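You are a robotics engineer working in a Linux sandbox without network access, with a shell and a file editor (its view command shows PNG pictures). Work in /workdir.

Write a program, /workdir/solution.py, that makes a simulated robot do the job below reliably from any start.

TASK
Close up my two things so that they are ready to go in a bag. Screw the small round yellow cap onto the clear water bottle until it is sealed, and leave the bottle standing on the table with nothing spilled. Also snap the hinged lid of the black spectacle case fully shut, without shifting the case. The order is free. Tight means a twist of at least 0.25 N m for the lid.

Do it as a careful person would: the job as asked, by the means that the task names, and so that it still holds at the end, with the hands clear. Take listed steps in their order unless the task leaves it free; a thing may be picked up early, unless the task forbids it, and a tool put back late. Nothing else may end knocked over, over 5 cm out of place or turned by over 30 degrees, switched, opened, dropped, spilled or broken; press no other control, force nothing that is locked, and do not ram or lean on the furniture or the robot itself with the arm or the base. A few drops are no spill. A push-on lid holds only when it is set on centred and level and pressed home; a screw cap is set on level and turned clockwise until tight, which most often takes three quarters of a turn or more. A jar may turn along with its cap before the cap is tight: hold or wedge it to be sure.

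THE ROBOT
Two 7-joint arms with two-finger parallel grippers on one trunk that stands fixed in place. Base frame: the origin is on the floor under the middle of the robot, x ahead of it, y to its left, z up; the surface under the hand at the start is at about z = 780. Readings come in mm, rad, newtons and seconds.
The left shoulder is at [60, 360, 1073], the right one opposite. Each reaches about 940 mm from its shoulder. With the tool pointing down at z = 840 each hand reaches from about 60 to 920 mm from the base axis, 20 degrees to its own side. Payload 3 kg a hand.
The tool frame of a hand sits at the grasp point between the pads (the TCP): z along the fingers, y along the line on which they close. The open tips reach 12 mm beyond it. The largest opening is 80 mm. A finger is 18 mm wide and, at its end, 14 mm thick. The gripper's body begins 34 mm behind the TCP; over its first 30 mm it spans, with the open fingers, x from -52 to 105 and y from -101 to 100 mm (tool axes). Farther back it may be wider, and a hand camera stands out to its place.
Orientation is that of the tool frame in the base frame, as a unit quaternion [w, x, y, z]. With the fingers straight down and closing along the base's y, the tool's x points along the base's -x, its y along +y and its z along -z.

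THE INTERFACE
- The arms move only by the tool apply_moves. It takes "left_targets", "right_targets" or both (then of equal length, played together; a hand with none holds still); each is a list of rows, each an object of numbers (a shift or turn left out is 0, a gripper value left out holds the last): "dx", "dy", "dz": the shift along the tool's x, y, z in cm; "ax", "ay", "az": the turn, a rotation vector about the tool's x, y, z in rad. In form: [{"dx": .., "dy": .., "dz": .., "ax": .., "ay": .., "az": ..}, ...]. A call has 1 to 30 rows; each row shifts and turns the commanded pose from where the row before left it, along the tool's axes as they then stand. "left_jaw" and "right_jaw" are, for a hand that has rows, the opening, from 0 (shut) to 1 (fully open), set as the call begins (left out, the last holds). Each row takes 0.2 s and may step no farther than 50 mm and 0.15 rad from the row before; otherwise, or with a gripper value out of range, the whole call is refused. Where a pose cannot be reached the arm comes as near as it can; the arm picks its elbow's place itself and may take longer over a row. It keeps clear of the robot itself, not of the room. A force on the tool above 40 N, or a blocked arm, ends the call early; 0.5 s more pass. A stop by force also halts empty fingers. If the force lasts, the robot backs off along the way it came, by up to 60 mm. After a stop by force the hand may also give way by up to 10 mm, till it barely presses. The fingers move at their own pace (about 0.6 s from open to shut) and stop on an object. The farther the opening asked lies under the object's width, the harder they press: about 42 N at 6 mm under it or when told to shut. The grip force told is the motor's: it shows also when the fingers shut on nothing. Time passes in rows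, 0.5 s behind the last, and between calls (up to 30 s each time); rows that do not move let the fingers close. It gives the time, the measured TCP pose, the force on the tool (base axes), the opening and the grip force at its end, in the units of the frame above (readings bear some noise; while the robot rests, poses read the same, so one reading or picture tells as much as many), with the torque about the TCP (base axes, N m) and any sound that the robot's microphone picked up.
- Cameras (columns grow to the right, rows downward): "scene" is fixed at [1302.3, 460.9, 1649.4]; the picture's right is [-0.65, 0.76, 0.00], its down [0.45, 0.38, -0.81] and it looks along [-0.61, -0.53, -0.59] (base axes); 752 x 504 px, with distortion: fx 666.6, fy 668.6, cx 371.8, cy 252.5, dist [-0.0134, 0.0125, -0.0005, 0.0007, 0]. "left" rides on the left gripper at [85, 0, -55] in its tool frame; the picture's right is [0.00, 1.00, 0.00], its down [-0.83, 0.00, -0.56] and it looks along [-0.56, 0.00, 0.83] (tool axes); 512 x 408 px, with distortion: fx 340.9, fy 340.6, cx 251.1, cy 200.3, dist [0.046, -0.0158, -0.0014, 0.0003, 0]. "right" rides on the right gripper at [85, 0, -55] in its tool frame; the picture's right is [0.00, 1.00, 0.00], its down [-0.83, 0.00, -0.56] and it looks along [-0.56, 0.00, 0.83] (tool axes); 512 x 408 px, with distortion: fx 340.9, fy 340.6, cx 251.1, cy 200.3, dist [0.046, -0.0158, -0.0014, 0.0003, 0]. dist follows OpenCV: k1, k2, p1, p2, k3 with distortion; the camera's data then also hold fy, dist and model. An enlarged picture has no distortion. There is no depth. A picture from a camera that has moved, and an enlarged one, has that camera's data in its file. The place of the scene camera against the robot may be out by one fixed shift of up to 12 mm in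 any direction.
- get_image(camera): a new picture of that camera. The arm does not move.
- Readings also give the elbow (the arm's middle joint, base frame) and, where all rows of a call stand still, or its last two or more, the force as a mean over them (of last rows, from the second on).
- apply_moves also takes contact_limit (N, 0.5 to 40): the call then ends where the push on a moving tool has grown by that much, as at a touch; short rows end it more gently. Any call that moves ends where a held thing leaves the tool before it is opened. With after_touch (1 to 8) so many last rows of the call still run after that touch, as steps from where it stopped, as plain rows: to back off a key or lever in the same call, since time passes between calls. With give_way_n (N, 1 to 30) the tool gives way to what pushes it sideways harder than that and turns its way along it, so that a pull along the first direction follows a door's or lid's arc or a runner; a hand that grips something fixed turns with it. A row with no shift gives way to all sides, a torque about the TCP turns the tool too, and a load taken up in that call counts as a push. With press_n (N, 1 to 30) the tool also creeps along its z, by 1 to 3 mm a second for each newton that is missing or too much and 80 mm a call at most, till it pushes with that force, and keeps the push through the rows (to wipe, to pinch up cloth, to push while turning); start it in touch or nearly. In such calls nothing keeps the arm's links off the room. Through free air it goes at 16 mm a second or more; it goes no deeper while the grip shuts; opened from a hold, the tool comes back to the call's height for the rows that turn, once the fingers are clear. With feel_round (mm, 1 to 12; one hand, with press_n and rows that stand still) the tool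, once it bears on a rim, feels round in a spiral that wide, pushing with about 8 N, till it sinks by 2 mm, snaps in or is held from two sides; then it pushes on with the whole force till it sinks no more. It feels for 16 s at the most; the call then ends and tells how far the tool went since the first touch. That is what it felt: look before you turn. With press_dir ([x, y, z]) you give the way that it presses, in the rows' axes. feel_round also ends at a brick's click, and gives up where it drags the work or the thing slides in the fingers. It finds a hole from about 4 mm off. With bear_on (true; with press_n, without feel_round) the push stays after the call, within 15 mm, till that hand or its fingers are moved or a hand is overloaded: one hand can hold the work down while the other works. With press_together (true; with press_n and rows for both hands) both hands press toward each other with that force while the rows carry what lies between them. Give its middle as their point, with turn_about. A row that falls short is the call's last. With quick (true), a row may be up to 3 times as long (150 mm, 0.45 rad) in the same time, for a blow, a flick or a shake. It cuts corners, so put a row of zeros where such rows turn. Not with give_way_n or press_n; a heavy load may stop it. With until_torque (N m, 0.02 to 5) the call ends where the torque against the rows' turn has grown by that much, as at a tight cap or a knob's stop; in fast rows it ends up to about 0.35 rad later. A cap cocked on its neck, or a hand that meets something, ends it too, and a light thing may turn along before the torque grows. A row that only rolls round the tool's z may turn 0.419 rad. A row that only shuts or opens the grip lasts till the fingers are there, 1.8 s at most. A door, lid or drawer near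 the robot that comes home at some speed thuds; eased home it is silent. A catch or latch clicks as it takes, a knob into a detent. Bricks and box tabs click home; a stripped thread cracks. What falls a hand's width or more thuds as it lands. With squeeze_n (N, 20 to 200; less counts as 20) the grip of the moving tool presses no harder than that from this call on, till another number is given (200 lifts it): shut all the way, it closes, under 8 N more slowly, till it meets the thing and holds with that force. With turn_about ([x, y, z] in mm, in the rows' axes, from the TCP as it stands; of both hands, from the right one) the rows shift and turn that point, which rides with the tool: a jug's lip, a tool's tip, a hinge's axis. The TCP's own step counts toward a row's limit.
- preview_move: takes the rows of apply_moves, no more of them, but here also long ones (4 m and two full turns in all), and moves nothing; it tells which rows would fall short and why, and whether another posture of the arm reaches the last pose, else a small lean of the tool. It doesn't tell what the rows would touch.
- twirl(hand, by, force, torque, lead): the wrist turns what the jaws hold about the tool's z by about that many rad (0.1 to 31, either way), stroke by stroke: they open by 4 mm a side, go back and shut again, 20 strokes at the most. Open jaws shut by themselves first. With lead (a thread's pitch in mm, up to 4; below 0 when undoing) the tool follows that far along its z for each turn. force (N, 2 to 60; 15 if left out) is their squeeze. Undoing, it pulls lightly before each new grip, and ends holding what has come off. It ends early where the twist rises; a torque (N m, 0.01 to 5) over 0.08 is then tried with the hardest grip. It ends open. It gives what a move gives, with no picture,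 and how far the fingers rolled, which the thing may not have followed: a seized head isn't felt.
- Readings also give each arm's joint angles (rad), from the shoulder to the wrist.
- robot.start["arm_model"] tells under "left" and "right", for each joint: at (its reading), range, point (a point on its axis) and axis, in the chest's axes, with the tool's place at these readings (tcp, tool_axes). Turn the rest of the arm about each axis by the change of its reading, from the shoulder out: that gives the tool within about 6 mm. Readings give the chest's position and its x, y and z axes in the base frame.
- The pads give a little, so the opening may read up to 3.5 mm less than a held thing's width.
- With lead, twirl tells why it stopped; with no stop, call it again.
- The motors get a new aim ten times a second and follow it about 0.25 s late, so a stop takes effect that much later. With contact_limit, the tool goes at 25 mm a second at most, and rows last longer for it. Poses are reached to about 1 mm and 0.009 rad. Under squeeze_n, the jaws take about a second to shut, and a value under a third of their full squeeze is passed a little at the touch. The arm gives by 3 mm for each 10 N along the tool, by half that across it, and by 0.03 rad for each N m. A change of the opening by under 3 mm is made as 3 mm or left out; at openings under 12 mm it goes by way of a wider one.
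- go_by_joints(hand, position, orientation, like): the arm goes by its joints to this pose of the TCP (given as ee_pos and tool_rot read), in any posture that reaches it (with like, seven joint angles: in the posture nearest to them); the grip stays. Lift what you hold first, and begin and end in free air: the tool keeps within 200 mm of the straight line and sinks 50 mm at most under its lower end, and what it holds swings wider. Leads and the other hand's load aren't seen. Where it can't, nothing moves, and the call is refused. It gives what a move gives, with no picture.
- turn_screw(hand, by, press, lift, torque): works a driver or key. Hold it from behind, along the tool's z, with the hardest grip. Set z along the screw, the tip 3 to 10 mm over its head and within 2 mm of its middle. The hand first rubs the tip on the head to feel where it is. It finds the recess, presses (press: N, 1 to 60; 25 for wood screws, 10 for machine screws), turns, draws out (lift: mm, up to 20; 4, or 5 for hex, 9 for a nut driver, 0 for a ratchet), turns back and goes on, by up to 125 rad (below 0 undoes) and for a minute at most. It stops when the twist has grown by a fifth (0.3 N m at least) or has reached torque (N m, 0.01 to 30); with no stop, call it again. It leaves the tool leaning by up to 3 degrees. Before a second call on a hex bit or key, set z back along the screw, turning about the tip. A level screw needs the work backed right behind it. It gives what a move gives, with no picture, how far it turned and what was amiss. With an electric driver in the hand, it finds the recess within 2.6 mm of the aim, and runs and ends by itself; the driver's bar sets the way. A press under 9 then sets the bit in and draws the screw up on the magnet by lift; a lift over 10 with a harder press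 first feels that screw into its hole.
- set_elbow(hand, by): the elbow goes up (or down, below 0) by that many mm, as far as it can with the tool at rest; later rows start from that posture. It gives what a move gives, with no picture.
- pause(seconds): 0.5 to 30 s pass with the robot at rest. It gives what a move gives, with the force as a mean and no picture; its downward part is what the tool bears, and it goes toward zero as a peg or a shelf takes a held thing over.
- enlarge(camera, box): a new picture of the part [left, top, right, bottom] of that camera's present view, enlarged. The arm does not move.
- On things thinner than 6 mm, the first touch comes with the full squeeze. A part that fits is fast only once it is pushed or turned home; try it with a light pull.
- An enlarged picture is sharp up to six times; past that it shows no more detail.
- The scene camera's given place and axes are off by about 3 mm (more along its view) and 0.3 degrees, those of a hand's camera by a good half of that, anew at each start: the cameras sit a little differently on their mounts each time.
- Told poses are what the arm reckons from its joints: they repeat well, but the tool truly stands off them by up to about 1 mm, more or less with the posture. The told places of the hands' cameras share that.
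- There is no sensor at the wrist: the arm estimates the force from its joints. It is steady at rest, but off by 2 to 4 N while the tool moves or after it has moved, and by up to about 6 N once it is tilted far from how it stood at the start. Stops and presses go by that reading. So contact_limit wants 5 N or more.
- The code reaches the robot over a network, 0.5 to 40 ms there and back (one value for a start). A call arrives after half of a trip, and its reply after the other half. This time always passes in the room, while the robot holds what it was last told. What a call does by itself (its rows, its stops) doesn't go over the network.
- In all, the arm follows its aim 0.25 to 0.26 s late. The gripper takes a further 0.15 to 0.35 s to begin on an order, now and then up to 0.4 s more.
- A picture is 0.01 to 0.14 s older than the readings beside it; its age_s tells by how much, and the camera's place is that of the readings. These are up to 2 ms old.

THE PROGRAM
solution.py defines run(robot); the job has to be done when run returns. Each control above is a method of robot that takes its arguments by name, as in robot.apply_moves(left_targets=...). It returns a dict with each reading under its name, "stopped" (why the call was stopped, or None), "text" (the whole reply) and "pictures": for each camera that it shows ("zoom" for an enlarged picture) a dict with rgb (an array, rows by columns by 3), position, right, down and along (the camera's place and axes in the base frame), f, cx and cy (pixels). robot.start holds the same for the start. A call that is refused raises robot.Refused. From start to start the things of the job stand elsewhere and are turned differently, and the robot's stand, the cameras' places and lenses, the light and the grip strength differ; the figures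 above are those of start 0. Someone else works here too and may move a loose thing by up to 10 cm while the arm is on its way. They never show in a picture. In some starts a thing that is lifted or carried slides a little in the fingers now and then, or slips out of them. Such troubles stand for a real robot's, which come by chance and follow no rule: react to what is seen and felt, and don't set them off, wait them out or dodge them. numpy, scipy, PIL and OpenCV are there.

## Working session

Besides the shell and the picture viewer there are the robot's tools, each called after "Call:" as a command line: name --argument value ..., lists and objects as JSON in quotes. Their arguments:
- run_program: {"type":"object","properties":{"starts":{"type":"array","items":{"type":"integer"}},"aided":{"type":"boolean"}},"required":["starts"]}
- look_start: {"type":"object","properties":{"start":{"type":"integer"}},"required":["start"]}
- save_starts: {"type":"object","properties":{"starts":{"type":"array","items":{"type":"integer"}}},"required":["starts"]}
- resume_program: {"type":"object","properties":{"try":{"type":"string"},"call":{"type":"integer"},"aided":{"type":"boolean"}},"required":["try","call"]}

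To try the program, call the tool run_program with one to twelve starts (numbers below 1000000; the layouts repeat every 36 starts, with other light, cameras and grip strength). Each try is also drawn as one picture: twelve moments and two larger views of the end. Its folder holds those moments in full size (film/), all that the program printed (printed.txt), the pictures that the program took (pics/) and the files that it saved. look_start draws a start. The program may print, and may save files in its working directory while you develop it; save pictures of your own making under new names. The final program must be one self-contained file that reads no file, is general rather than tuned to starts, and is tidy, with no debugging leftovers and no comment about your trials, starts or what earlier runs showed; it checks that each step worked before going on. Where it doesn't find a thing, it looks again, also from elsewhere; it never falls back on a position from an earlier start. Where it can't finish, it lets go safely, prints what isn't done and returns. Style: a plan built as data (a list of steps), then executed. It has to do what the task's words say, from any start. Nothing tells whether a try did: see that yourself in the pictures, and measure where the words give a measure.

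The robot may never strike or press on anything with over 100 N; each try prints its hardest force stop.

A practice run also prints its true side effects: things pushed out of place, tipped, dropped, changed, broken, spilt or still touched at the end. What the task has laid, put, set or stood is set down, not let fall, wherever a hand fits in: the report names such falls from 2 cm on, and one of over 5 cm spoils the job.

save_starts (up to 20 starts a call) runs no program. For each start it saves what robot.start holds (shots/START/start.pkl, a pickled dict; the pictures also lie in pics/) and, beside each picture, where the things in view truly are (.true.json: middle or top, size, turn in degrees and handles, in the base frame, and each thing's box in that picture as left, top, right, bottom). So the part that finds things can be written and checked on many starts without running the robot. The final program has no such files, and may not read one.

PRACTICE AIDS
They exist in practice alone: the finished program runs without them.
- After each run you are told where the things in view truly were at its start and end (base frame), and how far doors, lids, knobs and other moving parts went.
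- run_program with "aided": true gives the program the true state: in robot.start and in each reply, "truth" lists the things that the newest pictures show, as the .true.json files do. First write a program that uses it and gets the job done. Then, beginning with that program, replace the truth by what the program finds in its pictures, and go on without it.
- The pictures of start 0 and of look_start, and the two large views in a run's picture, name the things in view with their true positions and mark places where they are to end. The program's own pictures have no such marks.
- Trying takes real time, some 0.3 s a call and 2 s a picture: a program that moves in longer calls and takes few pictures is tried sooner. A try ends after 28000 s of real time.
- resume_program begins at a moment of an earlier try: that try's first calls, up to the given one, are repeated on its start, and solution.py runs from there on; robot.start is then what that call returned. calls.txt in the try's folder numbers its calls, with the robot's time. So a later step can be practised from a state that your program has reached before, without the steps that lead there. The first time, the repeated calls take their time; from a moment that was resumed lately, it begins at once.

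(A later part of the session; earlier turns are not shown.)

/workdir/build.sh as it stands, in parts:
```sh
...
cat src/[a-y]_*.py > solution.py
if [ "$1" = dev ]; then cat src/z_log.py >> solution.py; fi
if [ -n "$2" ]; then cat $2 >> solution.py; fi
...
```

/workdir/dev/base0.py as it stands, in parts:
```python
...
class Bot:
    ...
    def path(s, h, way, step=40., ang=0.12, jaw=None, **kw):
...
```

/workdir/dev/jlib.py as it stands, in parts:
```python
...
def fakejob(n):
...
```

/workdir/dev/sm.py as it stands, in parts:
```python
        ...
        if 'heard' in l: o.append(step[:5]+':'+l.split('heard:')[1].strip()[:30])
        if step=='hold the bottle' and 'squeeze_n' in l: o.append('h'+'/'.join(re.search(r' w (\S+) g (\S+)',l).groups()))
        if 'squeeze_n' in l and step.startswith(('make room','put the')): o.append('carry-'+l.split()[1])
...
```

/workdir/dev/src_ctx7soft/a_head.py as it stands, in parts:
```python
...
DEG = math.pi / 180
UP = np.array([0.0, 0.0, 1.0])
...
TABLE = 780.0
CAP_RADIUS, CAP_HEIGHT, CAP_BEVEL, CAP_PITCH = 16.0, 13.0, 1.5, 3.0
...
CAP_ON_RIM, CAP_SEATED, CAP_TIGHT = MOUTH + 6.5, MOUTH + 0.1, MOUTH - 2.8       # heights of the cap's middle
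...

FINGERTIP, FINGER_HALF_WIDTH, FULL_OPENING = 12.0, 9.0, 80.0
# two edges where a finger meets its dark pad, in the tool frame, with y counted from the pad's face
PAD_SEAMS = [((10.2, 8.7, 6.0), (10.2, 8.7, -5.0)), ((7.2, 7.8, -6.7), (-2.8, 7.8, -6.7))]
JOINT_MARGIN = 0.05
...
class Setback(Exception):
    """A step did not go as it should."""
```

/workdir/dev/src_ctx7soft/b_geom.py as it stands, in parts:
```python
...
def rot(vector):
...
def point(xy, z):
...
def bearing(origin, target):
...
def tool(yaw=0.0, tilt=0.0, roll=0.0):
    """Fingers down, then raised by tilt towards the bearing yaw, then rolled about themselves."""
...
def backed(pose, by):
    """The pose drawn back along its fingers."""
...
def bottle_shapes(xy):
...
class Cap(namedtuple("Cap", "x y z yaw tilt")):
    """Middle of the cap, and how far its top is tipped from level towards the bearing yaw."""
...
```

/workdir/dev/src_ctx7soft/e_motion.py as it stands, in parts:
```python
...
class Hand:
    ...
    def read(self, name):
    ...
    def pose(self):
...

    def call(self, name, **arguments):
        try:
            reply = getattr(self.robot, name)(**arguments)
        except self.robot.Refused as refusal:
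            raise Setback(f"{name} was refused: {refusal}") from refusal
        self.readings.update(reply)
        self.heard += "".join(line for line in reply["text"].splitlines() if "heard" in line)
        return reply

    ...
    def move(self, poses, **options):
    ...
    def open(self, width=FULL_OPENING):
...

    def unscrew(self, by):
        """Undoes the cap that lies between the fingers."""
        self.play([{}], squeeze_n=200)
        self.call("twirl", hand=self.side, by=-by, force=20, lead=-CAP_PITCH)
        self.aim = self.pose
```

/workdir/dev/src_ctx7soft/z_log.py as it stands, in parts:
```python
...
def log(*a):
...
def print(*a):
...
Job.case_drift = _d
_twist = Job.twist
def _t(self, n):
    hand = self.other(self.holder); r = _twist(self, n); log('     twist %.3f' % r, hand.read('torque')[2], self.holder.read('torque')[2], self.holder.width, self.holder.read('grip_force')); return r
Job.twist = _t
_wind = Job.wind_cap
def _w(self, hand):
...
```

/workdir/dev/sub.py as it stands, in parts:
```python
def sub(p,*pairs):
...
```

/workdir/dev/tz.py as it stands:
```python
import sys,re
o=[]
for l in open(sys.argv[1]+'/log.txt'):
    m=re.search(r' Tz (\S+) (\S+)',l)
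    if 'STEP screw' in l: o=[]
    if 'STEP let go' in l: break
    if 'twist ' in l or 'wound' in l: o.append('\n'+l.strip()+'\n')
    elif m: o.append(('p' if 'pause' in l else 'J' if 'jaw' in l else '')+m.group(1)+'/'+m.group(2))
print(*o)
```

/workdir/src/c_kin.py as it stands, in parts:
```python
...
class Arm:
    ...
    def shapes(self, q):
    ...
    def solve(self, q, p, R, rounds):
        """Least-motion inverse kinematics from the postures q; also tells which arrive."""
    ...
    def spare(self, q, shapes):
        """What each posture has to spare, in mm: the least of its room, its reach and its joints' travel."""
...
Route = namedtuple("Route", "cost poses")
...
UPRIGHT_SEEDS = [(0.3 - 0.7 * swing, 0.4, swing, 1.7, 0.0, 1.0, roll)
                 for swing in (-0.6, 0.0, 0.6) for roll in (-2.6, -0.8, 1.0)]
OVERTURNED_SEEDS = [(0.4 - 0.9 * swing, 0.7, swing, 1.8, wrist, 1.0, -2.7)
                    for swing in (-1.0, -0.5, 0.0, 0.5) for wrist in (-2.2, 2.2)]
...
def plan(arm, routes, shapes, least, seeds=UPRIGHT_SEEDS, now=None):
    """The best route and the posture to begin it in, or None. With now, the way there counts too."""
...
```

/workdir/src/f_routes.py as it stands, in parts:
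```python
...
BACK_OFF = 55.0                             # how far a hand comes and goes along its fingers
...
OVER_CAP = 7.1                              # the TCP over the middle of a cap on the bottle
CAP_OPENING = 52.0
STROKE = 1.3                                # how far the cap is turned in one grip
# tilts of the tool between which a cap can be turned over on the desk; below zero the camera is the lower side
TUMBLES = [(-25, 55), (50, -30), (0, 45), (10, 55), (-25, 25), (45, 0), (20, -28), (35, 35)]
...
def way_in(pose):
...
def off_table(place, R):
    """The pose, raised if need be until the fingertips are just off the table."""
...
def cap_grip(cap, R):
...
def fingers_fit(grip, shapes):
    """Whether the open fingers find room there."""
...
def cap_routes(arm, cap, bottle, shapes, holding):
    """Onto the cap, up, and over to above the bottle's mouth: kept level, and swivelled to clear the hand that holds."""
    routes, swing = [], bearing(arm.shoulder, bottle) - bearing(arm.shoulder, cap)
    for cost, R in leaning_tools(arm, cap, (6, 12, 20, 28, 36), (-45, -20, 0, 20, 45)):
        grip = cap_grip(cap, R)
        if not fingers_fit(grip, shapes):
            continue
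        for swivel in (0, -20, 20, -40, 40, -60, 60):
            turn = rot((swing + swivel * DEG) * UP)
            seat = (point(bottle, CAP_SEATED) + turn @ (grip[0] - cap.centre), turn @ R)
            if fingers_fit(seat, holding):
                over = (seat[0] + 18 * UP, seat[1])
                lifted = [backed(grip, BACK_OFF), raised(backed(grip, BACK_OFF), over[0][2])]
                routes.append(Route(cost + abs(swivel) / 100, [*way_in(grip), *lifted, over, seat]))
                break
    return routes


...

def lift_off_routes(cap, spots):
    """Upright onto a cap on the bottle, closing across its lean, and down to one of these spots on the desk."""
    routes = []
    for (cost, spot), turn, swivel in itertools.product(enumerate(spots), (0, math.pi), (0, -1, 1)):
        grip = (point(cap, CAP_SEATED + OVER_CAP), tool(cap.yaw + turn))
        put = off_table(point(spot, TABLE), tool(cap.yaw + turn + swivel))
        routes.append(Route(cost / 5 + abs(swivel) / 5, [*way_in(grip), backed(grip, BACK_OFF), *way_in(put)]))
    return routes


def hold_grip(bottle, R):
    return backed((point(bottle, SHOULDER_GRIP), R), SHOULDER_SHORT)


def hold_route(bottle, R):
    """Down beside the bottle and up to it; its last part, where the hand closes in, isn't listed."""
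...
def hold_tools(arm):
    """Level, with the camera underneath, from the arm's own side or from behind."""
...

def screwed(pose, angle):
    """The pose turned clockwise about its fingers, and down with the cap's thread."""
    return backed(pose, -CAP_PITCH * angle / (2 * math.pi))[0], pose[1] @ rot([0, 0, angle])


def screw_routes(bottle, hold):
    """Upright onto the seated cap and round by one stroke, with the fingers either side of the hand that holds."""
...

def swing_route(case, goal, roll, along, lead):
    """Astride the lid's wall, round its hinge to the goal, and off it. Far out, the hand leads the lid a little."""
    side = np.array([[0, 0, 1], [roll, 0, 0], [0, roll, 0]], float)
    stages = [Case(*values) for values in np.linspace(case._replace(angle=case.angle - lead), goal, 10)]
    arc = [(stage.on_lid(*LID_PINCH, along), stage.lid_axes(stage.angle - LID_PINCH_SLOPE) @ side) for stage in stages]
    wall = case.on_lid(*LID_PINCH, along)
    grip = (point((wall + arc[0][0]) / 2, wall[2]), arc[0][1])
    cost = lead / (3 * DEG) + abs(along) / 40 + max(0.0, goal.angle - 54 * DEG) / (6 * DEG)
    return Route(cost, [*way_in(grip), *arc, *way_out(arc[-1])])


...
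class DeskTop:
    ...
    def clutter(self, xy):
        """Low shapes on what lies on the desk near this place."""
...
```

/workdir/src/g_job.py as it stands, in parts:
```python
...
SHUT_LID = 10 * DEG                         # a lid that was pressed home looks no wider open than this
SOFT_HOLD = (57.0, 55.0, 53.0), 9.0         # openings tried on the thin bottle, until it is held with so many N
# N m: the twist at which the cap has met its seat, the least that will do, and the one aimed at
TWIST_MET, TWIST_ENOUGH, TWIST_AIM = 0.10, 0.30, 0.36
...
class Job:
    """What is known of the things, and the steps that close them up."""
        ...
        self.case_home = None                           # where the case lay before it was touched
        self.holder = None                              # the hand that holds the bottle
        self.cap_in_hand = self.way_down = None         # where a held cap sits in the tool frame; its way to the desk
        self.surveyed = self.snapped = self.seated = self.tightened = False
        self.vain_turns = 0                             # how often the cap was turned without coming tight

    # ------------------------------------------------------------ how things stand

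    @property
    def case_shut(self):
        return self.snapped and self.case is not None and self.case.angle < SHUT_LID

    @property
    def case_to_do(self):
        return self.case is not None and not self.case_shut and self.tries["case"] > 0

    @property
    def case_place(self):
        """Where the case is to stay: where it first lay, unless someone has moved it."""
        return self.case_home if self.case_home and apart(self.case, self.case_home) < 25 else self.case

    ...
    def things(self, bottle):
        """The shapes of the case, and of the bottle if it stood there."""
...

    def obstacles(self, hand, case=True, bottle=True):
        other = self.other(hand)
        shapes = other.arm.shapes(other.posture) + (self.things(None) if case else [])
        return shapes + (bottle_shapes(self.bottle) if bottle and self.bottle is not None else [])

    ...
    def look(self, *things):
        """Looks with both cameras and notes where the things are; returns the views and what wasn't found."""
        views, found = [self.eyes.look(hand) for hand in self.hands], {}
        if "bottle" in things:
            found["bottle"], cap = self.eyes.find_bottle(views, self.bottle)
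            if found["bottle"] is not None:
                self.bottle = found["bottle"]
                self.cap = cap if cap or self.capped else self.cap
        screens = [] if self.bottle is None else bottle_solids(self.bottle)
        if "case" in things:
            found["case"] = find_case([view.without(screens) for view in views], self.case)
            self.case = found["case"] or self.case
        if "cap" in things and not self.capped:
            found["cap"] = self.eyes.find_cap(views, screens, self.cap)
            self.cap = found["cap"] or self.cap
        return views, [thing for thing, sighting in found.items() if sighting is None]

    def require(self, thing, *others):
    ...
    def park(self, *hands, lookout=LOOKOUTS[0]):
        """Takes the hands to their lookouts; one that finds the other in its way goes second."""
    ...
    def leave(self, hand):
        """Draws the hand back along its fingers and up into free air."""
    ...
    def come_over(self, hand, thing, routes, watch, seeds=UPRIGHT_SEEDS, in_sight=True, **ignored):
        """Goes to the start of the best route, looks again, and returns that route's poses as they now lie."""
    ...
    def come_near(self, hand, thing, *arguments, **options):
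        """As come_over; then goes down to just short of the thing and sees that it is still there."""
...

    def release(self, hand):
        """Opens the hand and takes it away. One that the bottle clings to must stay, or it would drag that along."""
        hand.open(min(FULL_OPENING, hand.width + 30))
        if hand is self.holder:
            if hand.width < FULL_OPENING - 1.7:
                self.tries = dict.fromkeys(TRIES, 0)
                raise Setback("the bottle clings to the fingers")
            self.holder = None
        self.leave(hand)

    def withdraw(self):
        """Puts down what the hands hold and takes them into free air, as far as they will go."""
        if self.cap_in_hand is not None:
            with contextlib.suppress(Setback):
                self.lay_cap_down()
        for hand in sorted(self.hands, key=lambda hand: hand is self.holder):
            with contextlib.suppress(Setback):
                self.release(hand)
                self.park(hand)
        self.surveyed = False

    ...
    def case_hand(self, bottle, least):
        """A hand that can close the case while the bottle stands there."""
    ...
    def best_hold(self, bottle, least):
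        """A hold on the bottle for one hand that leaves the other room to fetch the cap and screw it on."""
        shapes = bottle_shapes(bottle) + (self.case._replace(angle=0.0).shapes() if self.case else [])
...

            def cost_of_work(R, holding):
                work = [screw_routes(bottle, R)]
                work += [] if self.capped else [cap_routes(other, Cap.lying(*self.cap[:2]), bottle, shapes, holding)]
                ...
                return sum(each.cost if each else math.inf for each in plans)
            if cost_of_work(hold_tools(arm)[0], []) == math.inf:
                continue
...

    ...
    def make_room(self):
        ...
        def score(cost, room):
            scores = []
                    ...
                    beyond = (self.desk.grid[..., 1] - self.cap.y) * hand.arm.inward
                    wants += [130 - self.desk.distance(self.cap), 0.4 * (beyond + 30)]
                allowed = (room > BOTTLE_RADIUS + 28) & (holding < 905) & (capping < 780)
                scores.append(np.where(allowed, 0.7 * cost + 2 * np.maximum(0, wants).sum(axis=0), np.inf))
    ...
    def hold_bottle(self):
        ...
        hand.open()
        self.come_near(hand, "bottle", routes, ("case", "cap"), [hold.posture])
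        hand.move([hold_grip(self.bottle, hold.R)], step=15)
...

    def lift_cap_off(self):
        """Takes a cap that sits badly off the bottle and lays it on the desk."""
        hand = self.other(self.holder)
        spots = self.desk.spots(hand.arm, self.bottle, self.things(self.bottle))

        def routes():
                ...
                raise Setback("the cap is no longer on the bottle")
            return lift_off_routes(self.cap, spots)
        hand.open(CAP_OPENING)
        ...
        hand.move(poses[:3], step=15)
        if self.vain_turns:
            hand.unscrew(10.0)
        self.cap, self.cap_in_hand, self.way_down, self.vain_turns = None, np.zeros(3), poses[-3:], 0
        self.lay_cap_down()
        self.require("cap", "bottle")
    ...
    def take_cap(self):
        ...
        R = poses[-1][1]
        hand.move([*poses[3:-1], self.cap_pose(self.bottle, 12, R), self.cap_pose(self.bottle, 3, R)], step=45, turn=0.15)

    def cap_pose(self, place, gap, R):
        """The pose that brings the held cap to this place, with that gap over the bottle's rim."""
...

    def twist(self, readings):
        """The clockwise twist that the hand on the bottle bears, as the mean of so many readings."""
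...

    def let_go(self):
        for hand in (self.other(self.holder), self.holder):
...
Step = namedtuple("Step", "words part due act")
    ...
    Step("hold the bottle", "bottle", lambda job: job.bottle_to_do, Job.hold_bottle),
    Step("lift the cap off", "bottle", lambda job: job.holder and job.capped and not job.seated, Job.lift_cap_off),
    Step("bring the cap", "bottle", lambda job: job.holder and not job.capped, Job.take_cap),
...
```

```bash
cd /workdir; export OMP_NUM_THREADS=1; cat > /tmp/h2.py <<'E'
exec(open('/workdir/dev/jlib.py').read())
def spare_of(arm,routes,shapes,seeds=UPRIGHT_SEEDS):
    best=None
    for least in (0,6,10,13,16,22):
        p=plan(arm,routes,shapes,least,seeds)
        if p is None: break
        best=least
    return best
n=int(sys.argv[1]); j=fakejob(n); print(j.cap,j.case)
arm,other=j.left.arm,j.right.arm
for b in eval(sys.argv[2]):
    b=np.array(b,float); shapes=bottle_shapes(b)+j.case._replace(angle=0.).shapes(); around=shapes+j.desk.clutter(b)
    print(b,'cap alone',spare_of(other,cap_routes(other,j.cap,b,shapes,[]),shapes))
    for R in hold_tools(arm):
        s=spare_of(arm,[hold_route(b,R)],around,OVERTURNED_SEEDS)
        if s is None: continue
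        h=plan(arm,[hold_route(b,R)],around,s,OVERTURNED_SEEDS); held,_=arm.solve([h.final_posture],*hold_grip(b,R),12); H=arm.shapes(held[0])
        cr=cap_routes(other,j.cap,b,shapes,H)
        print('   yaw %.0f hold %s held %.0f screw %s cap %s (pick only %s)'%(bearing([0,0],R[:,2])/DEG,s,arm.spare(held,[])[0],spare_of(other,screw_routes(b,R),shapes+H),spare_of(other,cr,shapes+H),spare_of(other,[Route(0,r.poses[:5]) for r in cr],shapes+H)))
E
python /tmp/h2.py 7 "[(728,-140),(720,-180),(660,-130),(700,110),(640,60)]" & python /tmp/h2.py 17 "[(720,-180),(704,68),(660,100),(640,30)]" > /tmp/o2; wait; cat /tmp/o2
```

```text
Cap(x=np.float64(790.0), y=np.float64(11.0), z=786.5, yaw=0.0, tilt=0.0) Case(x=np.float64(790.0), y=np.float64(261.0), yaw=0, angle=1.7453292519943295)
[ 728. -140.] cap alone 22
   yaw -15 hold 22 held 38 screw 22 cap None (pick only None)
   yaw -60 hold 22 held 35 screw 16 cap None (pick only None)
   yaw -75 hold 22 held 71 screw 16 cap None (pick only None)
   yaw -90 hold 22 held 50 screw 16 cap None (pick only None)
   yaw -105 hold 13 held 11 screw 16 cap None (pick only None)
[ 720. -180.] cap alone 22
   yaw -15 hold 16 held 24 screw 22 cap None (pick only None)
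   yaw -30 hold 0 held 7 screw 22 cap None (pick only None)
   yaw -60 hold 22 held 45 screw 16 cap None (pick only None)
   yaw -75 hold 22 held 65 screw 16 cap None (pick only None)
   yaw -90 hold 22 held 40 screw 16 cap None (pick only None)
   yaw -105 hold 6 held 3 screw 16 cap None (pick only None)
[ 660. -130.] cap alone 22
   yaw -15 hold 22 held 42 screw 22 cap None (pick only None)
   yaw -60 hold 22 held 35 screw 16 cap None (pick only None)
   yaw -75 hold 22 held 62 screw 16 cap None (pick only None)
   yaw -90 hold 22 held 88 screw 16 cap None (pick only None)
   yaw -105 hold 22 held 69 screw 16 cap None (pick only None)
   yaw -120 hold 13 held 21 screw 16 cap None (pick only None)
[700. 110.] cap alone 22
   yaw 0 hold 22 held 39 screw None cap 0 (pick only 13)
   yaw -45 hold 22 held 37 screw None cap 22 (pick only 22)
   yaw -60 hold 22 held 62 screw None cap 22 (pick only 22)
   yaw -75 hold 22 held 92 screw None cap 22 (pick only 22)
   yaw -90 hold 22 held 96 screw None cap 22 (pick only 22)
   yaw -105 hold 16 held 80 screw None cap 22 (pick only 22)
   yaw -120 hold 6 held 31 screw None cap 22 (pick only 22)
[640.  60.] cap alone 22
   yaw 0 hold 6 held 47 screw 22 cap 0 (pick only 22)
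   yaw -15 hold 6 held 12 screw 22 cap 22 (pick only 22)
   yaw -45 hold 16 held 20 screw 16 cap 22 (pick only 22)
   yaw -60 hold 22 held 50 screw 16 cap 22 (pick only 22)
   yaw -75 hold 22 held 82 screw 16 cap 22 (pick only 22)
   yaw -90 hold 22 held 96 screw 16 cap 22 (pick only 22)
   yaw -105 hold 22 held 95 screw 16 cap 22 (pick only 22)
   yaw -120 hold 22 held 79 screw 16 cap 22 (pick only 22)
Cap(x=np.float64(790.0), y=np.float64(-30.0), z=786.5, yaw=0.0, tilt=0.0) Case(x=np.float64(790.0), y=np.float64(220.0), yaw=0, angle=1.7453292519943295)
[ 720. -180.] cap alone 22
   yaw -15 hold 16 held 24 screw 22 cap None (pick only None)
   yaw -30 hold 0 held 7 screw 22 cap None (pick only None)
   yaw -60 hold 22 held 45 screw 16 cap None (pick only None)
   yaw -75 hold 22 held 65 screw 16 cap None (pick only None)
   yaw -90 hold 22 held 40 screw 16 cap None (pick only None)
   yaw -105 hold 6 held 3 screw 16 cap None (pick only None)
[704.  68.] cap alone 22
   yaw 0 hold 22 held 50 screw 0 cap None (pick only 13)
   yaw -45 hold 22 held 29 screw 0 cap 22 (pick only 22)
   yaw -60 hold 22 held 56 screw 0 cap 22 (pick only 22)
   yaw -75 hold 22 held 86 screw 0 cap 22 (pick only 22)
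   yaw -90 hold 22 held 94 screw 0 cap 22 (pick only 22)
   yaw -105 hold 13 held 78 screw 0 cap 22 (pick only 22)
   yaw -120 hold 6 held 28 screw 0 cap 22 (pick only 22)
[660. 100.] cap alone 22
   yaw 0 hold 16 held 44 screw 16 cap 16 (pick only 22)
   yaw -45 hold 22 held 30 screw 16 cap 22 (pick only 22)
   yaw -60 hold 22 held 58 screw 16 cap 22 (pick only 22)
   yaw -75 hold 22 held 89 screw 16 cap 22 (pick only 22)
   yaw -90 hold 22 held 96 screw 16 cap 22 (pick only 22)
   yaw -105 hold 22 held 91 screw 16 cap 22 (pick only 22)
   yaw -120 hold 16 held 67 screw 16 cap 22 (pick only 22)
[640.  30.] cap alone 22
   yaw 0 hold 6 held 42 screw 22 cap 0 (pick only 22)
   yaw -15 hold 13 held 14 screw 22 cap 22 (pick only 22)
   yaw -45 hold 13 held 15 screw 16 cap 22 (pick only 22)
   yaw -60 hold 22 held 45 screw 16 cap 22 (pick only 22)
   yaw -75 hold 22 held 78 screw 16 cap 22 (pick only 22)
   yaw -90 hold 22 held 96 screw 16 cap 22 (pick only 22)
   yaw -105 hold 22 held 94 screw 16 cap 22 (pick only 22)
   yaw -120 hold 22 held 78 screw 16 cap 22 (pick only 22)
```

```bash
cd /workdir; export OMP_NUM_THREADS=1
python - <<'E'
import sys,re; sys.path.insert(0,'dev')
from sub import sub
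s=open('src/f_routes.py').read()
a=s.index('def screwed('); b=s.index('def swing_route(')
s=s[:a]+'''def screwed(pose, bottle, angle):
    """The pose turned clockwise about the bottle's axis, and down with the cap's thread."""
    turn, axis = rot(-angle * UP), point(bottle, 0)
    return axis + turn @ (pose[0] - axis) - CAP_PITCH * angle / (2 * math.pi) * UP, turn @ pose[1]


def screw_routes(cap, hold):
    """Onto the cap on the bottle and round by one stroke, with the fingers either side of the hand that holds."""
    routes, facing_it = [], bearing(hold[:, 2], (0, 0)) + STROKE / 2
    for tilt, roll in itertools.product((0, 10, 20, 30), (0.0, math.pi)):
        grip = cap_grip(cap, tool(facing_it, tilt * DEG, roll))
        stroke = [screwed(grip, cap, angle) for angle in np.linspace(0, STROKE + 0.3, 4)]
        routes.append(Route(tilt / 15 + roll / 6, [*way_in(grip), *stroke[1:]]))
    return routes


'''+s[b:]
open('src/f_routes.py','w').write(s)
sub('src/g_job.py',('work = [screw_routes(bottle, R)]','work = [screw_routes(Cap(*bottle, CAP_SEATED, 0.0, 0.0), R)]'),
('0.4 * (beyond + 30)]','beyond + 30]'),('(capping < 780)','(capping < 850)'),
('cost_of_work(hold_tools(arm)[0], [])','cost_of_work(tool(arm.inward * 75 * DEG, math.pi / 2), [])'))
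E
time python dev/t_room.py | tee /tmp/room_new.txt | cut -c1-150
```

```text
0 carry r [ 740. -298.]->[ 760. -124.] 175mm tilt 0 hold l -90 cost 4.1 | case l | cap [ 690. -206.] tilt 0 8.0s
1 carry r [865. -58.]->[712.  52.] 188mm tilt 38 Setback("the bottle doesn't stand at a fitting place") 0.1s
2 carry r [905. -88.]->[644. -92.] 261mm tilt 38 hold r 120 cost 2.5 | case l | cap [690.  33.] tilt 0 8.4s
3 carry l [811. 118.]->[720. -24.] 168mm tilt 10 hold l -105 cost 2.1 | case l | cap [ 556. -150.] tilt 0 8.3s
4 carry r [874.  -7.]->[ 664. -116.] 236mm tilt 46 hold l -75 cost 3.3 | case l | cap [ 740. -216.] tilt 0 8.8s
5 carry l [872. 143.]->[656. -76.] 307mm tilt 20 hold r 120 cost 2.5 | case l | cap [690.  49.] tilt 0 9.4s
6 carry r [856. -35.]->[652.  52.] 221mm tilt 30 hold l -60 cost 2.9 | case l | cap [729. -50.] tilt 0 7.9s
7 carry l [790. 130.]->[708. 112.] 83mm tilt 10 Setback("the bottle doesn't stand at a fitting place") 57.1s
8 carry l [942. 115.]->[660. 108.] 282mm tilt 46 hold l -60 cost 4.1 | case l | cap [740.   8.] tilt 12 7.4s
9 hold l -60 cost 4.1 | case l | cap [690.  16.] tilt 0 1.0s
10 carry r [ 649. -143.]->[660. -44.] 99mm tilt 0 hold l -75 cost 2.9 | case l | cap [ 740. -148.] tilt 0 7.1s
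11 hold l -45 cost 6.7 | case l | cap [705. -50.] tilt 12 0.9s
12 carry r [ 810. -200.]->[ 664. -144.] 156mm tilt 10 hold l -75 cost 3.8 | case l | cap [ 740. -243.] tilt 0 8.0s
13 carry l [905.   9.]->[704.  52.] 205mm tilt 46 hold l -60 cost 4.7 | case l | cap [782. -50.] tilt 20 31.7s
14 carry l [848. 118.]->[712.  -8.] 185mm tilt 20 hold l -45 cost 6.6 | case l | cap [690. -99.] tilt 6 8.2s
15 carry r [839. -18.]->[752. -68.] 100mm tilt 30 hold l -90 cost 4.8 | case l | cap [ 690. -150.] tilt 0 8.4s
16 hold l -60 cost 2.9 | case l | cap [690. -27.] tilt 0 2.3s
17 carry l [943. 171.]->[704.  36.] 274mm tilt 46 hold l -60 cost 6.8 | case l | cap [790. -30.] tilt 36 18.8s
18 carry r [ 776. -205.]->[660.  40.] 271mm tilt 0 hold l -60 cost 2.8 | case l | cap [740. -63.] tilt 0 9.3s
19 carry l [885. 117.]->[748. -80.] 239mm tilt 38 hold l -90 cost 5.0 | case l | cap [ 690. -163.] tilt 12 7.9s
20 carry l [626.  56.]->[624. -48.] 104mm tilt 0 hold r 60 cost 2.8 | case l | cap [690.  64.] tilt 0 6.9s
21 carry r [ 705. -121.]->[652. -84.] 64mm tilt 0 hold r 120 cost 5.2 | case l | cap [740.  -5.] tilt 28 8.1s
22 carry l [795.  17.]->[ 628. -116.] 213mm tilt 20 hold r 120 cost 2.5 | case l | cap [690.  -3.] tilt 0 7.0s
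23 hold l -90 cost 7.0 | case l | cap [ 740. -231.] tilt 36 0.9s
24 hold r 60 cost 5.1 | case l | cap [690. 102.] tilt 0 1.0s
25 carry r [775. -43.]->[660. -72.] 118mm tilt 10 hold r 120 cost 2.5 | case l | cap [690.  56.] tilt 0 7.6s
26 carry l [811. 105.]->[716. -16.] 153mm tilt 10 hold l -105 cost 2.7 | case l | cap [ 653. -100.] tilt 0 8.7s
27 carry r [848. -52.]->[628.  52.] 243mm tilt 30 hold l -60 cost 2.9 | case l | cap [706. -50.] tilt 0 6.8s
28 hold l -60 cost 3.9 | case l | cap [ 778. -100.] tilt 0 1.0s
29 carry r [865. -19.]->[744. -80.] 135mm tilt 38 hold l -75 cost 2.4 | case l | cap [ 540. -115.] tilt 0 7.4s
30 carry r [813. -21.]->[724. -20.] 89mm tilt 20 hold l -105 cost 2.6 | case l | cap [599. -50.] tilt 0 7.2s
31 carry r [ 841. -160.]->[664.  36.] 264mm tilt 20 hold l -60 cost 2.9 | case l | cap [740. -65.] tilt 0 7.2s
32 carry r [880. -14.]->[ 760. -120.] 160mm tilt 46 hold l -90 cost 3.3 | case l | cap [ 690. -219.] tilt 0 7.8s
33 carry l [600.   6.]->[612.  76.] 71mm tilt 0 hold l -60 cost 2.9 | case l | cap [690. -26.] tilt 0 7.5s
34 carry l [632.  37.]->[652.  84.] 51mm tilt 0 hold l -60 cost 5.0 | case l | cap [740.   1.] tilt 28 7.5s
35 carry r [843. -95.]->[668. -64.] 177mm tilt 20 hold r 120 cost 5.7 | case l | cap [740.  10.] tilt 0 7.7s
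real	3m45.567s
user	7m18.636s
sys	0m1.218s
```

```bash
cd /workdir; export OMP_NUM_THREADS=1; sed -i 's/screw_routes(b,R)/screw_routes(Cap(*b,CAP_SEATED,0,0),R)/' /tmp/h2.py; python /tmp/h2.py 7 "[(708,112),(700,90)]" & python /tmp/h2.py 1 "[(712,52),(704,30)]" > /tmp/o2; wait; cat /tmp/o2; cat > /tmp/h3.py <<'E'
exec(open('/workdir/dev/jlib.py').read())
for n,b in ((7,(708,112)),(7,(700,90)),(1,(712,52)),(1,(704,30))):
    j=fakejob(n); b=np.array(b,float)
    print(n,b,[(l,bool(j.case_hand(b,l)),bool(j.case_hand(None,l)),bool(j.best_hold(b,l))) for l in (8,12,16)])
E
python /tmp/h3.py
```

```text
Cap(x=np.float64(790.0), y=np.float64(11.0), z=786.5, yaw=0.0, tilt=0.0) Case(x=np.float64(790.0), y=np.float64(261.0), yaw=0, angle=1.7453292519943295)
[708. 112.] cap alone 22
   yaw 0 hold 22 held 38 screw None cap 0 (pick only 10)
   yaw -45 hold 22 held 38 screw None cap 22 (pick only 22)
   yaw -60 hold 22 held 63 screw None cap 22 (pick only 22)
   yaw -75 hold 22 held 92 screw None cap 22 (pick only 22)
   yaw -90 hold 22 held 94 screw None cap 22 (pick only 22)
   yaw -105 hold 13 held 78 screw 6 cap 22 (pick only 22)
   yaw -120 hold 0 held 24 screw 22 cap 22 (pick only 22)
[700.  90.] cap alone 22
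   yaw 0 hold 22 held 44 screw None cap None (pick only 0)
   yaw -45 hold 22 held 33 screw None cap 22 (pick only 22)
   yaw -60 hold 22 held 59 screw None cap 22 (pick only 22)
   yaw -75 hold 22 held 89 screw None cap 22 (pick only 22)
   yaw -90 hold 22 held 95 screw None cap 22 (pick only 22)
   yaw -105 hold 16 held 80 screw 22 cap 22 (pick only 22)
   yaw -120 hold 6 held 30 screw 22 cap 22 (pick only 22)
Cap(x=np.float64(791.0), y=np.float64(-50.0), z=786.5, yaw=0.0, tilt=0.0) Case(x=np.float64(791.0), y=np.float64(200.0), yaw=0, angle=1.7453292519943295)
[712.  52.] cap alone 22
   yaw 0 hold 22 held 48 screw 6 cap None (pick only 10)
   yaw -15 hold 0 held 3 screw 6 cap 22 (pick only 22)
   yaw -45 hold 22 held 28 screw 6 cap 22 (pick only 22)
   yaw -60 hold 22 held 55 screw 6 cap 22 (pick only 22)
   yaw -75 hold 22 held 85 screw 6 cap 22 (pick only 22)
   yaw -90 hold 22 held 91 screw 6 cap 22 (pick only 22)
   yaw -105 hold 13 held 69 screw 22 cap 22 (pick only 22)
   yaw -120 hold 0 held 19 screw 22 cap 22 (pick only 22)
[704.  30.] cap alone 22
   yaw 0 hold 16 held 43 screw 22 cap None (pick only 0)
   yaw -15 hold 6 held 8 screw 22 cap 6 (pick only 16)
   yaw -45 hold 22 held 23 screw 16 cap 22 (pick only 22)
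   yaw -60 hold 22 held 51 screw 16 cap 22 (pick only 22)
   yaw -75 hold 22 held 82 screw 16 cap 22 (pick only 22)
   yaw -90 hold 22 held 92 screw 16 cap 22 (pick only 22)
   yaw -105 hold 13 held 74 screw 22 cap 22 (pick only 22)
   yaw -120 hold 0 held 21 screw 22 cap 22 (pick only 22)
7 [708. 112.] [(8, True, True, False), (12, True, True, False), (16, False, True, False)]
7 [700.  90.] [(8, True, True, False), (12, True, True, False), (16, True, True, False)]
1 [712.  52.] [(8, True, True, False), (12, True, True, False), (16, True, True, False)]
1 [704.  30.] [(8, True, True, True), (12, True, True, True), (16, True, True, True)]
```

```bash
cd /workdir; export OMP_NUM_THREADS=1; python - <<'E'
import sys,re; sys.path.insert(0,'dev')
from sub import sub
s=open('src/f_routes.py').read()
a=s.index('def screw_routes('); b=s.index('def swing_route(')
s=s[:a]+'''def screw_routes(cap, hold, holding):
    """Onto the cap on the bottle and round by one stroke, with the fingers either side of the hand that holds."""
    routes, sweep = [], STROKE + FINE_STEPS * FINE_STEP
    for tilt, swivel, roll in itertools.product((0, 10, 20, 30), (0, -15, 15, -30, 30), (0.0, math.pi)):
        grip = cap_grip(cap, tool(bearing(hold[:, 2], (0, 0)) + sweep / 2 + swivel * DEG, tilt * DEG, roll))
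        stroke = [screwed(grip, cap, angle) for angle in np.linspace(0, sweep, 4)]
        if all(fingers_fit(pose, holding) for pose in stroke):
            routes.append(Route(tilt / 15 + abs(swivel) / 60 + roll / 6, [*way_in(grip), *stroke[1:]]))
    return routes


'''+s[b:]
open('src/f_routes.py','w').write(s)
sub('src/f_routes.py',('''STROKE = 1.3                                # how far the cap is turned in one grip
''','''STROKE, STROKE_STEPS = 0.9, 6               # how far the cap is turned in one grip, and in how many steps
FINE_STEP, FINE_STEPS = 0.03, 10            # the steps by which it is turned once it has met its seat
'''))
sub('src/g_job.py',('0.0, 0.0), R)]','0.0, 0.0), R, holding)]'))
E
sed -i 's/CAP_SEATED,0,0),R)/CAP_SEATED,0,0),R,H)/' /tmp/h2.py; python /tmp/h2.py 7 "[(708,112)]" ; time python dev/t_room.py 1 7 17 13 14 11 21 34 | cut -c1-150
```

```text
Cap(x=np.float64(790.0), y=np.float64(11.0), z=786.5, yaw=0.0, tilt=0.0) Case(x=np.float64(790.0), y=np.float64(261.0), yaw=0, angle=1.7453292519943295)
[708. 112.] cap alone 22
   yaw 0 hold 22 held 38 screw None cap 0 (pick only 10)
   yaw -45 hold 22 held 38 screw None cap 22 (pick only 22)
   yaw -60 hold 22 held 63 screw None cap 22 (pick only 22)
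   yaw -75 hold 22 held 92 screw None cap 22 (pick only 22)
   yaw -90 hold 22 held 94 screw 13 cap 22 (pick only 22)
   yaw -105 hold 13 held 78 screw 22 cap 22 (pick only 22)
   yaw -120 hold 0 held 24 screw 22 cap 22 (pick only 22)
1 carry r [865. -58.]->[712.  52.] 188mm tilt 38 hold l -90 cost 5.8 | case l | cap [791. -50.] tilt 20 6.7s
7 carry l [790. 130.]->[704.  76.] 101mm tilt 10 hold l -90 cost 8.0 | case l | cap [790.  11.] tilt 36 7.7s
17 carry l [943. 171.]->[712.  72.] 251mm tilt 46 hold l -90 cost 6.5 | case l | cap [790. -30.] tilt 20 7.3s
13 carry l [905.   9.]->[704.  52.] 205mm tilt 46 hold l -60 cost 4.7 | case l | cap [782. -50.] tilt 20 6.7s
14 carry l [848. 118.]->[712.  -8.] 185mm tilt 20 hold l -45 cost 6.6 | case l | cap [690. -99.] tilt 6 7.4s
11 hold l -45 cost 6.7 | case l | cap [705. -50.] tilt 12 0.9s
21 hold r 105 cost 4.9 | case l | cap [740.  -5.] tilt 20 2.3s
34 carry l [632.  37.]->[652.  84.] 51mm tilt 0 hold l -60 cost 4.9 | case l | cap [740.   1.] tilt 28 6.7s
real	0m33.254s
user	1m0.301s
sys	0m0.296s
```

```bash
cd /workdir; export OMP_NUM_THREADS=1; python - <<'E'
import sys,re; sys.path.insert(0,'dev')
from sub import sub
def cut(path,a,b,new):
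    s=open(path).read(); i=s.index(a); j=s.index(b,i); open(path,'w').write(s[:i]+new+s[j:])
s=open('src/e_motion.py').read(); i=s.index('\n    def unscrew('); open('src/e_motion.py','w').write(s[:i]+'\n\n')
sub('src/e_motion.py',('''    def call(self, name''','''    @property
    def looks_down(self):
        return (self.pose[1] @ CAMERA_AXIS)[2] < 0

    def call(self, name'''))
sub('src/a_head.py',('''FULL_OPENING = 12.0, 9.0, 80.0
''','''FULL_OPENING = 12.0, 9.0, 80.0
CAMERA_AXIS = (-0.56, 0.0, 0.83)            # where a hand's camera looks, in the tool frame
'''))
sub('src/f_routes.py',('over = (seat[0] + 18 * UP, seat[1])','over = (seat[0] + 30 * UP, seat[1])'))
cut('src/f_routes.py','def lift_off_routes(','def hold_grip(','''def lift_off_routes(cap, spots, holding):
    """Upright onto a cap on the bottle, closing across its lean, and down to one of these spots on the desk."""
    routes = []
    for turn, skew in itertools.product((0, math.pi), (0, -0.4, 0.4, -0.8, 0.8)):
        grip = (point(cap, CAP_SEATED + OVER_CAP), tool(cap.yaw + turn + skew))
        for (rank, spot), swivel in itertools.product(enumerate(spots), (0, -1, 1)):
            put = off_table(point(spot, TABLE), rot(swivel * UP) @ grip[1])
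            if fingers_fit(grip, holding):
                cost = 5 * abs(skew) + (rank + abs(swivel)) / 5
                routes.append(Route(cost, [*way_in(grip), backed(grip, BACK_OFF), *way_in(put)]))
    return routes


''')
G='src/g_job.py'
sub(G,('''SOFT_HOLD = (57.0, 55.0, 53.0), 9.0         # openings tried on the thin bottle, until it is held with so many N
''',''),
('views, found = [self.eyes.look(hand) for hand in self.hands], {}','views, found = [self.eyes.look(hand) for hand in self.hands if hand.looks_down], {}'),
('''    def obstacles(self''','''    def holding(self):
        """The shapes of the arm that holds the bottle."""
        return self.holder.arm.shapes(self.holder.posture)

    def obstacles(self'''),
('return lift_off_routes(self.cap, spots)','return lift_off_routes(self.cap, spots, self.holding())'),
('''        if self.vain_turns:
            hand.unscrew(10.0)
        self.cap, self.cap_in_hand, self.way_down, self.vain_turns = None, np.zeros(3), poses[-3:], 0
''','''        self.cap, self.cap_in_hand, self.way_down = None, np.zeros(3), poses[-3:]
'''),
('self.bottle, self.things(self.bottle))\n        poses = self.grip_cap','self.bottle, self.things(self.bottle), self.holding())\n        poses = self.grip_cap'),
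('[*poses[3:-1], self.cap_pose(self.bottle, 12, R),','[*poses[3:5], self.cap_pose(self.bottle, 24, R),'),
('''    Step("lift the cap off",''','''    Step("undo the cap", "bottle", lambda job: job.holder and job.capped and job.vain_turns > 1, Job.undo_cap),
    Step("lift the cap off",'''),
)
cut(G,'    def release(self','    def withdraw(','''    def release(self, hand):
        """Opens the hand and takes it away to its lookout."""
        hand.open(max(hand.width, CAP_OPENING))
        self.holder = None if hand is self.holder else self.holder
        self.leave(hand)
        self.park(hand)

''')
sub(G,('''                self.release(hand)
                self.park(hand)
''','''                self.release(hand)
'''),('''            self.release(hand)
            self.park(hand)
''','''            self.release(hand)
'''))
cut(G,'        self.come_near(hand, "bottle", routes, ("case", "cap"), [hold.posture])','    def lift_cap_off(','''        self.come_near(hand, "bottle", routes, ("case", "cap"), [hold.posture], in_sight=False)
        hand.move([hold_grip(self.bottle, hold.R)], step=10)
        if not 32 < hand.grip(60) < 48:
            raise Setback("the fingers missed the bottle's shoulder")
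        self.holder = hand

''')
cut(G,'    def twist(self','    def let_go(','''    def come_to_turn(self, hand):
        """Brings the open fingers round the cap on the bottle; returns the poses of a stroke from there."""
        def routes():
            if not self.capped:
                raise Setback("the cap is no longer on the bottle")
            return screw_routes(self.cap, self.holder.aim[1], self.holding())
        hand.open(CAP_OPENING)
        poses = self.come_over(hand, "bottle", routes, ())
        hand.move(poses[:3], step=15)
        return poses[2:]

    def grips(self, hand, count):
        """Yields each time that the fingers have taken the cap anew, turned back to where they first stood."""
        start = hand.aim
        for _ in range(count):
            hand.move([(point(start[0], hand.aim[0][2]), start[1])], turn=0.15)
            if abs(hand.grip(60) - 2 * CAP_RADIUS) > 4.5:
                raise Setback("the fingers missed the cap")
            yield
            hand.open(CAP_OPENING)

    def wind_cap(self, hand):
        """Turns the cap clockwise and returns the twist reached, as read at the steady wrist that holds the bottle."""
        at_rest = self.holder.read("torque")[2]

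        def twist_after(angle):
            hand.move([screwed(hand.aim, self.cap, angle)], turn=0.15)
            return at_rest - self.holder.read("torque")[2]
        for _ in self.grips(hand, 11):
            if any(twist_after(STROKE / STROKE_STEPS) > TWIST_MET for _ in range(STROKE_STEPS)):
                twists = [twist_after(0.0)]
                while TWIST_MET < twists[-1] < TWIST_AIM and len(twists) <= FINE_STEPS:
                    twists.append(twist_after(FINE_STEP))
                if twists[-1] > TWIST_MET:
                    twist_after(-FINE_STEP)
                    hand.open(CAP_OPENING)
                    return max(twists)
        return 0.0

    def screw_cap(self):
        """Turns the cap until it is tight, and sees that it has come all the way down."""
        hand = self.other(self.holder)
        self.come_to_turn(hand)
        self.seated = self.cap.tilt == 0
        if not self.seated:
            raise Setback("the cap no longer sits level on the neck")
        firm = self.wind_cap(hand) > TWIST_ENOUGH
        self.leave(hand)
        self.require("bottle")
        self.tightened = firm and self.capped and self.cap.tilt == 0 and self.cap.z < CAP_TIGHT + 1.5
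        if not self.tightened:
            self.vain_turns += 1
            raise Setback("the cap didn't come down tight")

    def undo_cap(self):
        """Unscrews a cap that won't come tight, so that it can be set on afresh."""
        hand = self.other(self.holder)
        hand.move([(point(pose[0], hand.aim[0][2]), pose[1]) for pose in self.come_to_turn(hand)])
        for _ in self.grips(hand, 7):
            hand.move([screwed(hand.aim, self.cap, -STROKE * part) for part in (0.5, 1)], turn=0.1)
        self.leave(hand)
        self.seated, self.vain_turns = False, 0

''')
sub('src/z_log.py',("""_twist = Job.twist
def _t(self, n):
    hand = self.other(self.holder); r = _twist(self, n); log('     twist %.3f' % r, hand.read('torque')[2], self.holder.read('torque')[2], self.holder.width, self.holder.read('grip_force')); return r
Job.twist = _t
""",""))
sub('dev/sm.py',("""        if 'twirl' in l: o.append('tw '+l.split()[1]+' '+' '.join(re.findall(r'rolled: (\\S+)',l))+(' T' if 'torque asked' in l else ' '+l[-50:]))""","""        if 'wound' in l: o.append('tw'+l.split()[1])"""),("o.append('h'+","o.append(l.split()[1]+'h'+"))
E
./build.sh dev
```

```text
(no output)
```

Call:
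run_program --starts '[1017]' --aided true

```text
start 1017: the program ran to its end; ended at 163 s after 153 calls; force stops 0; side effects: none; picture: runs/051_start1017/film.png
truly, at the start (base frame, mm): water bottle middle [616.0, 81.0, 886.0], turned -115.0 degrees; spectacle case lid middle [765.0, 266.0, 848.0], turned to 100.0 degrees (shut 0.0, open 100.0); lid middle [690.0, 16.0, 786.0], turned -90.0 degrees; spectacle case middle [690.0, 266.0, 790.0], turned -90.0 degrees
truly, at the end (base frame, mm): water bottle middle [617.0, 82.0, 886.0], turned -114.0 degrees; spectacle case lid middle [694.0, 264.0, 817.0], turned to -0.0 degrees (shut 0.0, open 100.0); lid middle [617.0, 82.0, 990.0], turned 10.0 degrees
truly, parts that move: spectacle case lid turns from 0 (shut) to 100 (open) degrees: 100 at the start, -0 to 100 on the way, -0 at the end; poetry book cover turns from 0 (shut) to 180 (open) degrees: -0 at the start, -0 to -0 on the way, -0 at the end; left table drawer slides from 0 (shut) to 330 (open) mm: 0 at the start, 0 to 0 on the way, 0 at the end; middle table drawer slides from 0 (shut) to 330 (open) mm: 0 at the start, 0 to 0 on the way, 0 at the end; kitchen scale tare button slides from 0 (shut) to 2 (open) mm: -0 at the start, -0 to -0 on the way, -0 at the end
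The bottle is sealed and the case is shut.
```

```bash
cd /workdir; python dev/sm.py 051 1; python dev/tz.py runs/051_start1017; sed -n '/STEP hold/,/STEP screw/p' runs/051_start1017/log.txt | grep -v truth | sed -e 's/ q \[[^]]*\]//' | cut -c1-170; grep drift runs/051_start1017/log.txt
```

```text
1017 L9 snap :click lh41.9/40.9 z992.6 z992.7 tw0.45 z989.4 [('bring the', [4.0, -2.0], -90.0), ('snap the ', [4.0, -2.0], -90.0)]
J0.15/-0.02 0.1/0.01 -0.04/0.06 -0.04/0.05 J-0.01/0.04 -0.03/-0.21 0.21/-0.02 0.21/0.08 0.21/0.12 0.28/0.03 0.28/-0.03 J0.17/0.07 0.09/-0.12 J0.13/-0.07 0.08/0.04 0.12/0.12 0.12/0.07 -0.03/0.0 0.0/-0.05 0.02/0.05 J0.03/0.0 0.25/-0.04 J0.33/0.01 0.25/-0.04 0.2/0.16 0.2/0.02 0.14/-0.06 0.11/0.03 0.09/-0.01 J0.21/-0.04 -0.02/0.15 J0.02/0.06 0.08/0.23 -0.22/0.11 -0.22/0.11 -0.16/0.16 -0.18/0.07 0.1/0.12 J0.02/0.02 0.0/-0.05 J0.03/-0.03 0.0/0.01 0.19/0.11 0.17/0.01 0.16/0.06 0.15/0.12 -0.08/-0.13 J0.03/0.06 0.1/0.02 J0.04/0.11 0.09/0.01 0.01/0.21 -0.18/0.17 -0.12/0.14 J0.22/0.04 0.21/-0.01 J0.23/-0.04 -0.36/0.47 -0.32/0.45 -0.39/0.48 -0.39/0.64 -0.22/0.64 -0.37/0.48 -0.49/0.53 0.2/0.0 J-0.09/0.07 
wound 0.45
 -0.14/-0.05
STEP hold the bottle
    52.6 l apply_moves {'left_targets': 1, 'left_jaw': 1.0} tcp [ 450.3  275.5 1300. ] w 79.7 g 0.1 F [ 0.7 -1.   1.4] Tz 0.1 -0.02
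    56.3 l go_by_joints {} tcp [ 588.3  133.9 1068. ] w 79.7 g 0.0 F [ 1.7 -0.5  1.5] Tz 0.03 -0.13
  LOOK ('bottle', 'case', 'cap') missing [] case [696.2 270.9  -1.5  -5.8] bottle [617.2  81.7] cap [692.1  16.9 786.5   0.    0. ] cpu 0.2
    58.0 l apply_moves {'left_targets': 5} tcp [587.8 132.6 951.4] w 79.7 g 0.0 F [1.6 0.7 1.9] Tz 0.1 -0.07
  LOOK ('bottle',) missing [] case [696.2 270.9  -1.5  -5.8] bottle [617.4  81.8] cap [692.1  16.9 786.5   0.    0. ] cpu 0.1
    59.8 l apply_moves {'left_targets': 6} tcp [616.1  85.1 952.1] w 79.7 g 0.0 F [-0.4  1.4 -0.1] Tz 0.16 -0.03
    61.3 l apply_moves {'left_targets': 1, 'left_jaw': 0.0, 'squeeze_n': 60} tcp [615.9  84.9 952.5] w 41.9 g 40.9 F [-0.3  0.2  3.1] Tz 0.03 0.0
  cpu 0.9
STEP bring the cap
    62.4 r apply_moves {'right_targets': 1, 'right_jaw': 0.65} tcp [ 449.7 -275.2 1300.4] w 51.8 g 0.0 F [-0.7 -0.1  0.4] Tz 0.02 -0.02
    65.4 r go_by_joints {} tcp [ 692.    17.2 1068.5] w 51.8 g 0.1 F [ 0.7 -0.6  0. ] Tz -0.06 0.02
  LOOK ('cap', 'case') missing [] case [694.8 265.8  -0.7  -7.1] bottle [617.2  81.7] cap [690.7  16.6 786.5   0.    0. ] cpu 0.2
    67.8 r apply_moves {'right_targets': 8} tcp [691.4  16.8 849. ] w 51.8 g 0.1 F [ 0.6  0.6 -0.5] Tz 0.02 0.06
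  LOOK ('cap',) missing [] case [694.8 265.8  -0.7  -7.1] bottle [617.2  81.7] cap [689.7  17.1 786.5   0.    0. ] cpu 0.1
    69.4 r apply_moves {'right_targets': 5} tcp [690.8  17.7 793.5] w 51.8 g 0.1 F [1.3 1.6 0.3] Tz 0.14 0.21
    71.1 r apply_moves {'right_targets': 1, 'right_jaw': 0.0, 'squeeze_n': 25} tcp [690.5  17.7 793.7] w 30.7 g 24.5 F [1.1 1.6 0.1] Tz 0.16 0.22
    73.8 r apply_moves {'right_targets': 11} tcp [ 617.4   81.7 1008.8] w 30.7 g 24.0 F [ 0.1 -0.4 -0.3] Tz 0.04 0.07
  cpu 0.6
STEP set the cap on the neck
     sag -0.5
    75.0 r apply_moves {'right_targets': 3} tcp [ 617.    83.1 1007.1] w 30.7 g 24.7 F [ 0.1 -0.3 -0.9] Tz 0.05 -0.01
    77.1 r apply_moves {'right_targets': 8, 'press_n': 8, 'press_dir': [-6.92604371859463e-22, 3.7707472138147456e-19, 1.0000000000000002]} tcp [ 617.1   82.8 1000. ] w 3
    78.6 r apply_moves {'right_targets': 1, 'right_jaw': 0.65} tcp [ 616.9   82.5 1000.1] w 51.8 g 0.1 F [ 0.3  0.6 -0.3] Tz -0.04 0.1
    79.8 r apply_moves {'right_targets': 3} tcp [ 616.5   82.8 1063.6] w 51.8 g 0.0 F [ 0.5 -0.2 -0.5] Tz 0.16 0.08
  LOOK ('bottle',) missing [] case [694.8 265.8  -0.7  -7.1] bottle [618.   81.4] cap [618.   81.4 992.6 127.8   0. ] cpu 0.1
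  cpu 0.1
STEP screw the cap tight
     drift [2.4 3.3]
     drift [2.9 0.4]
     drift [0. 0.]
     drift [0. 0.]
```

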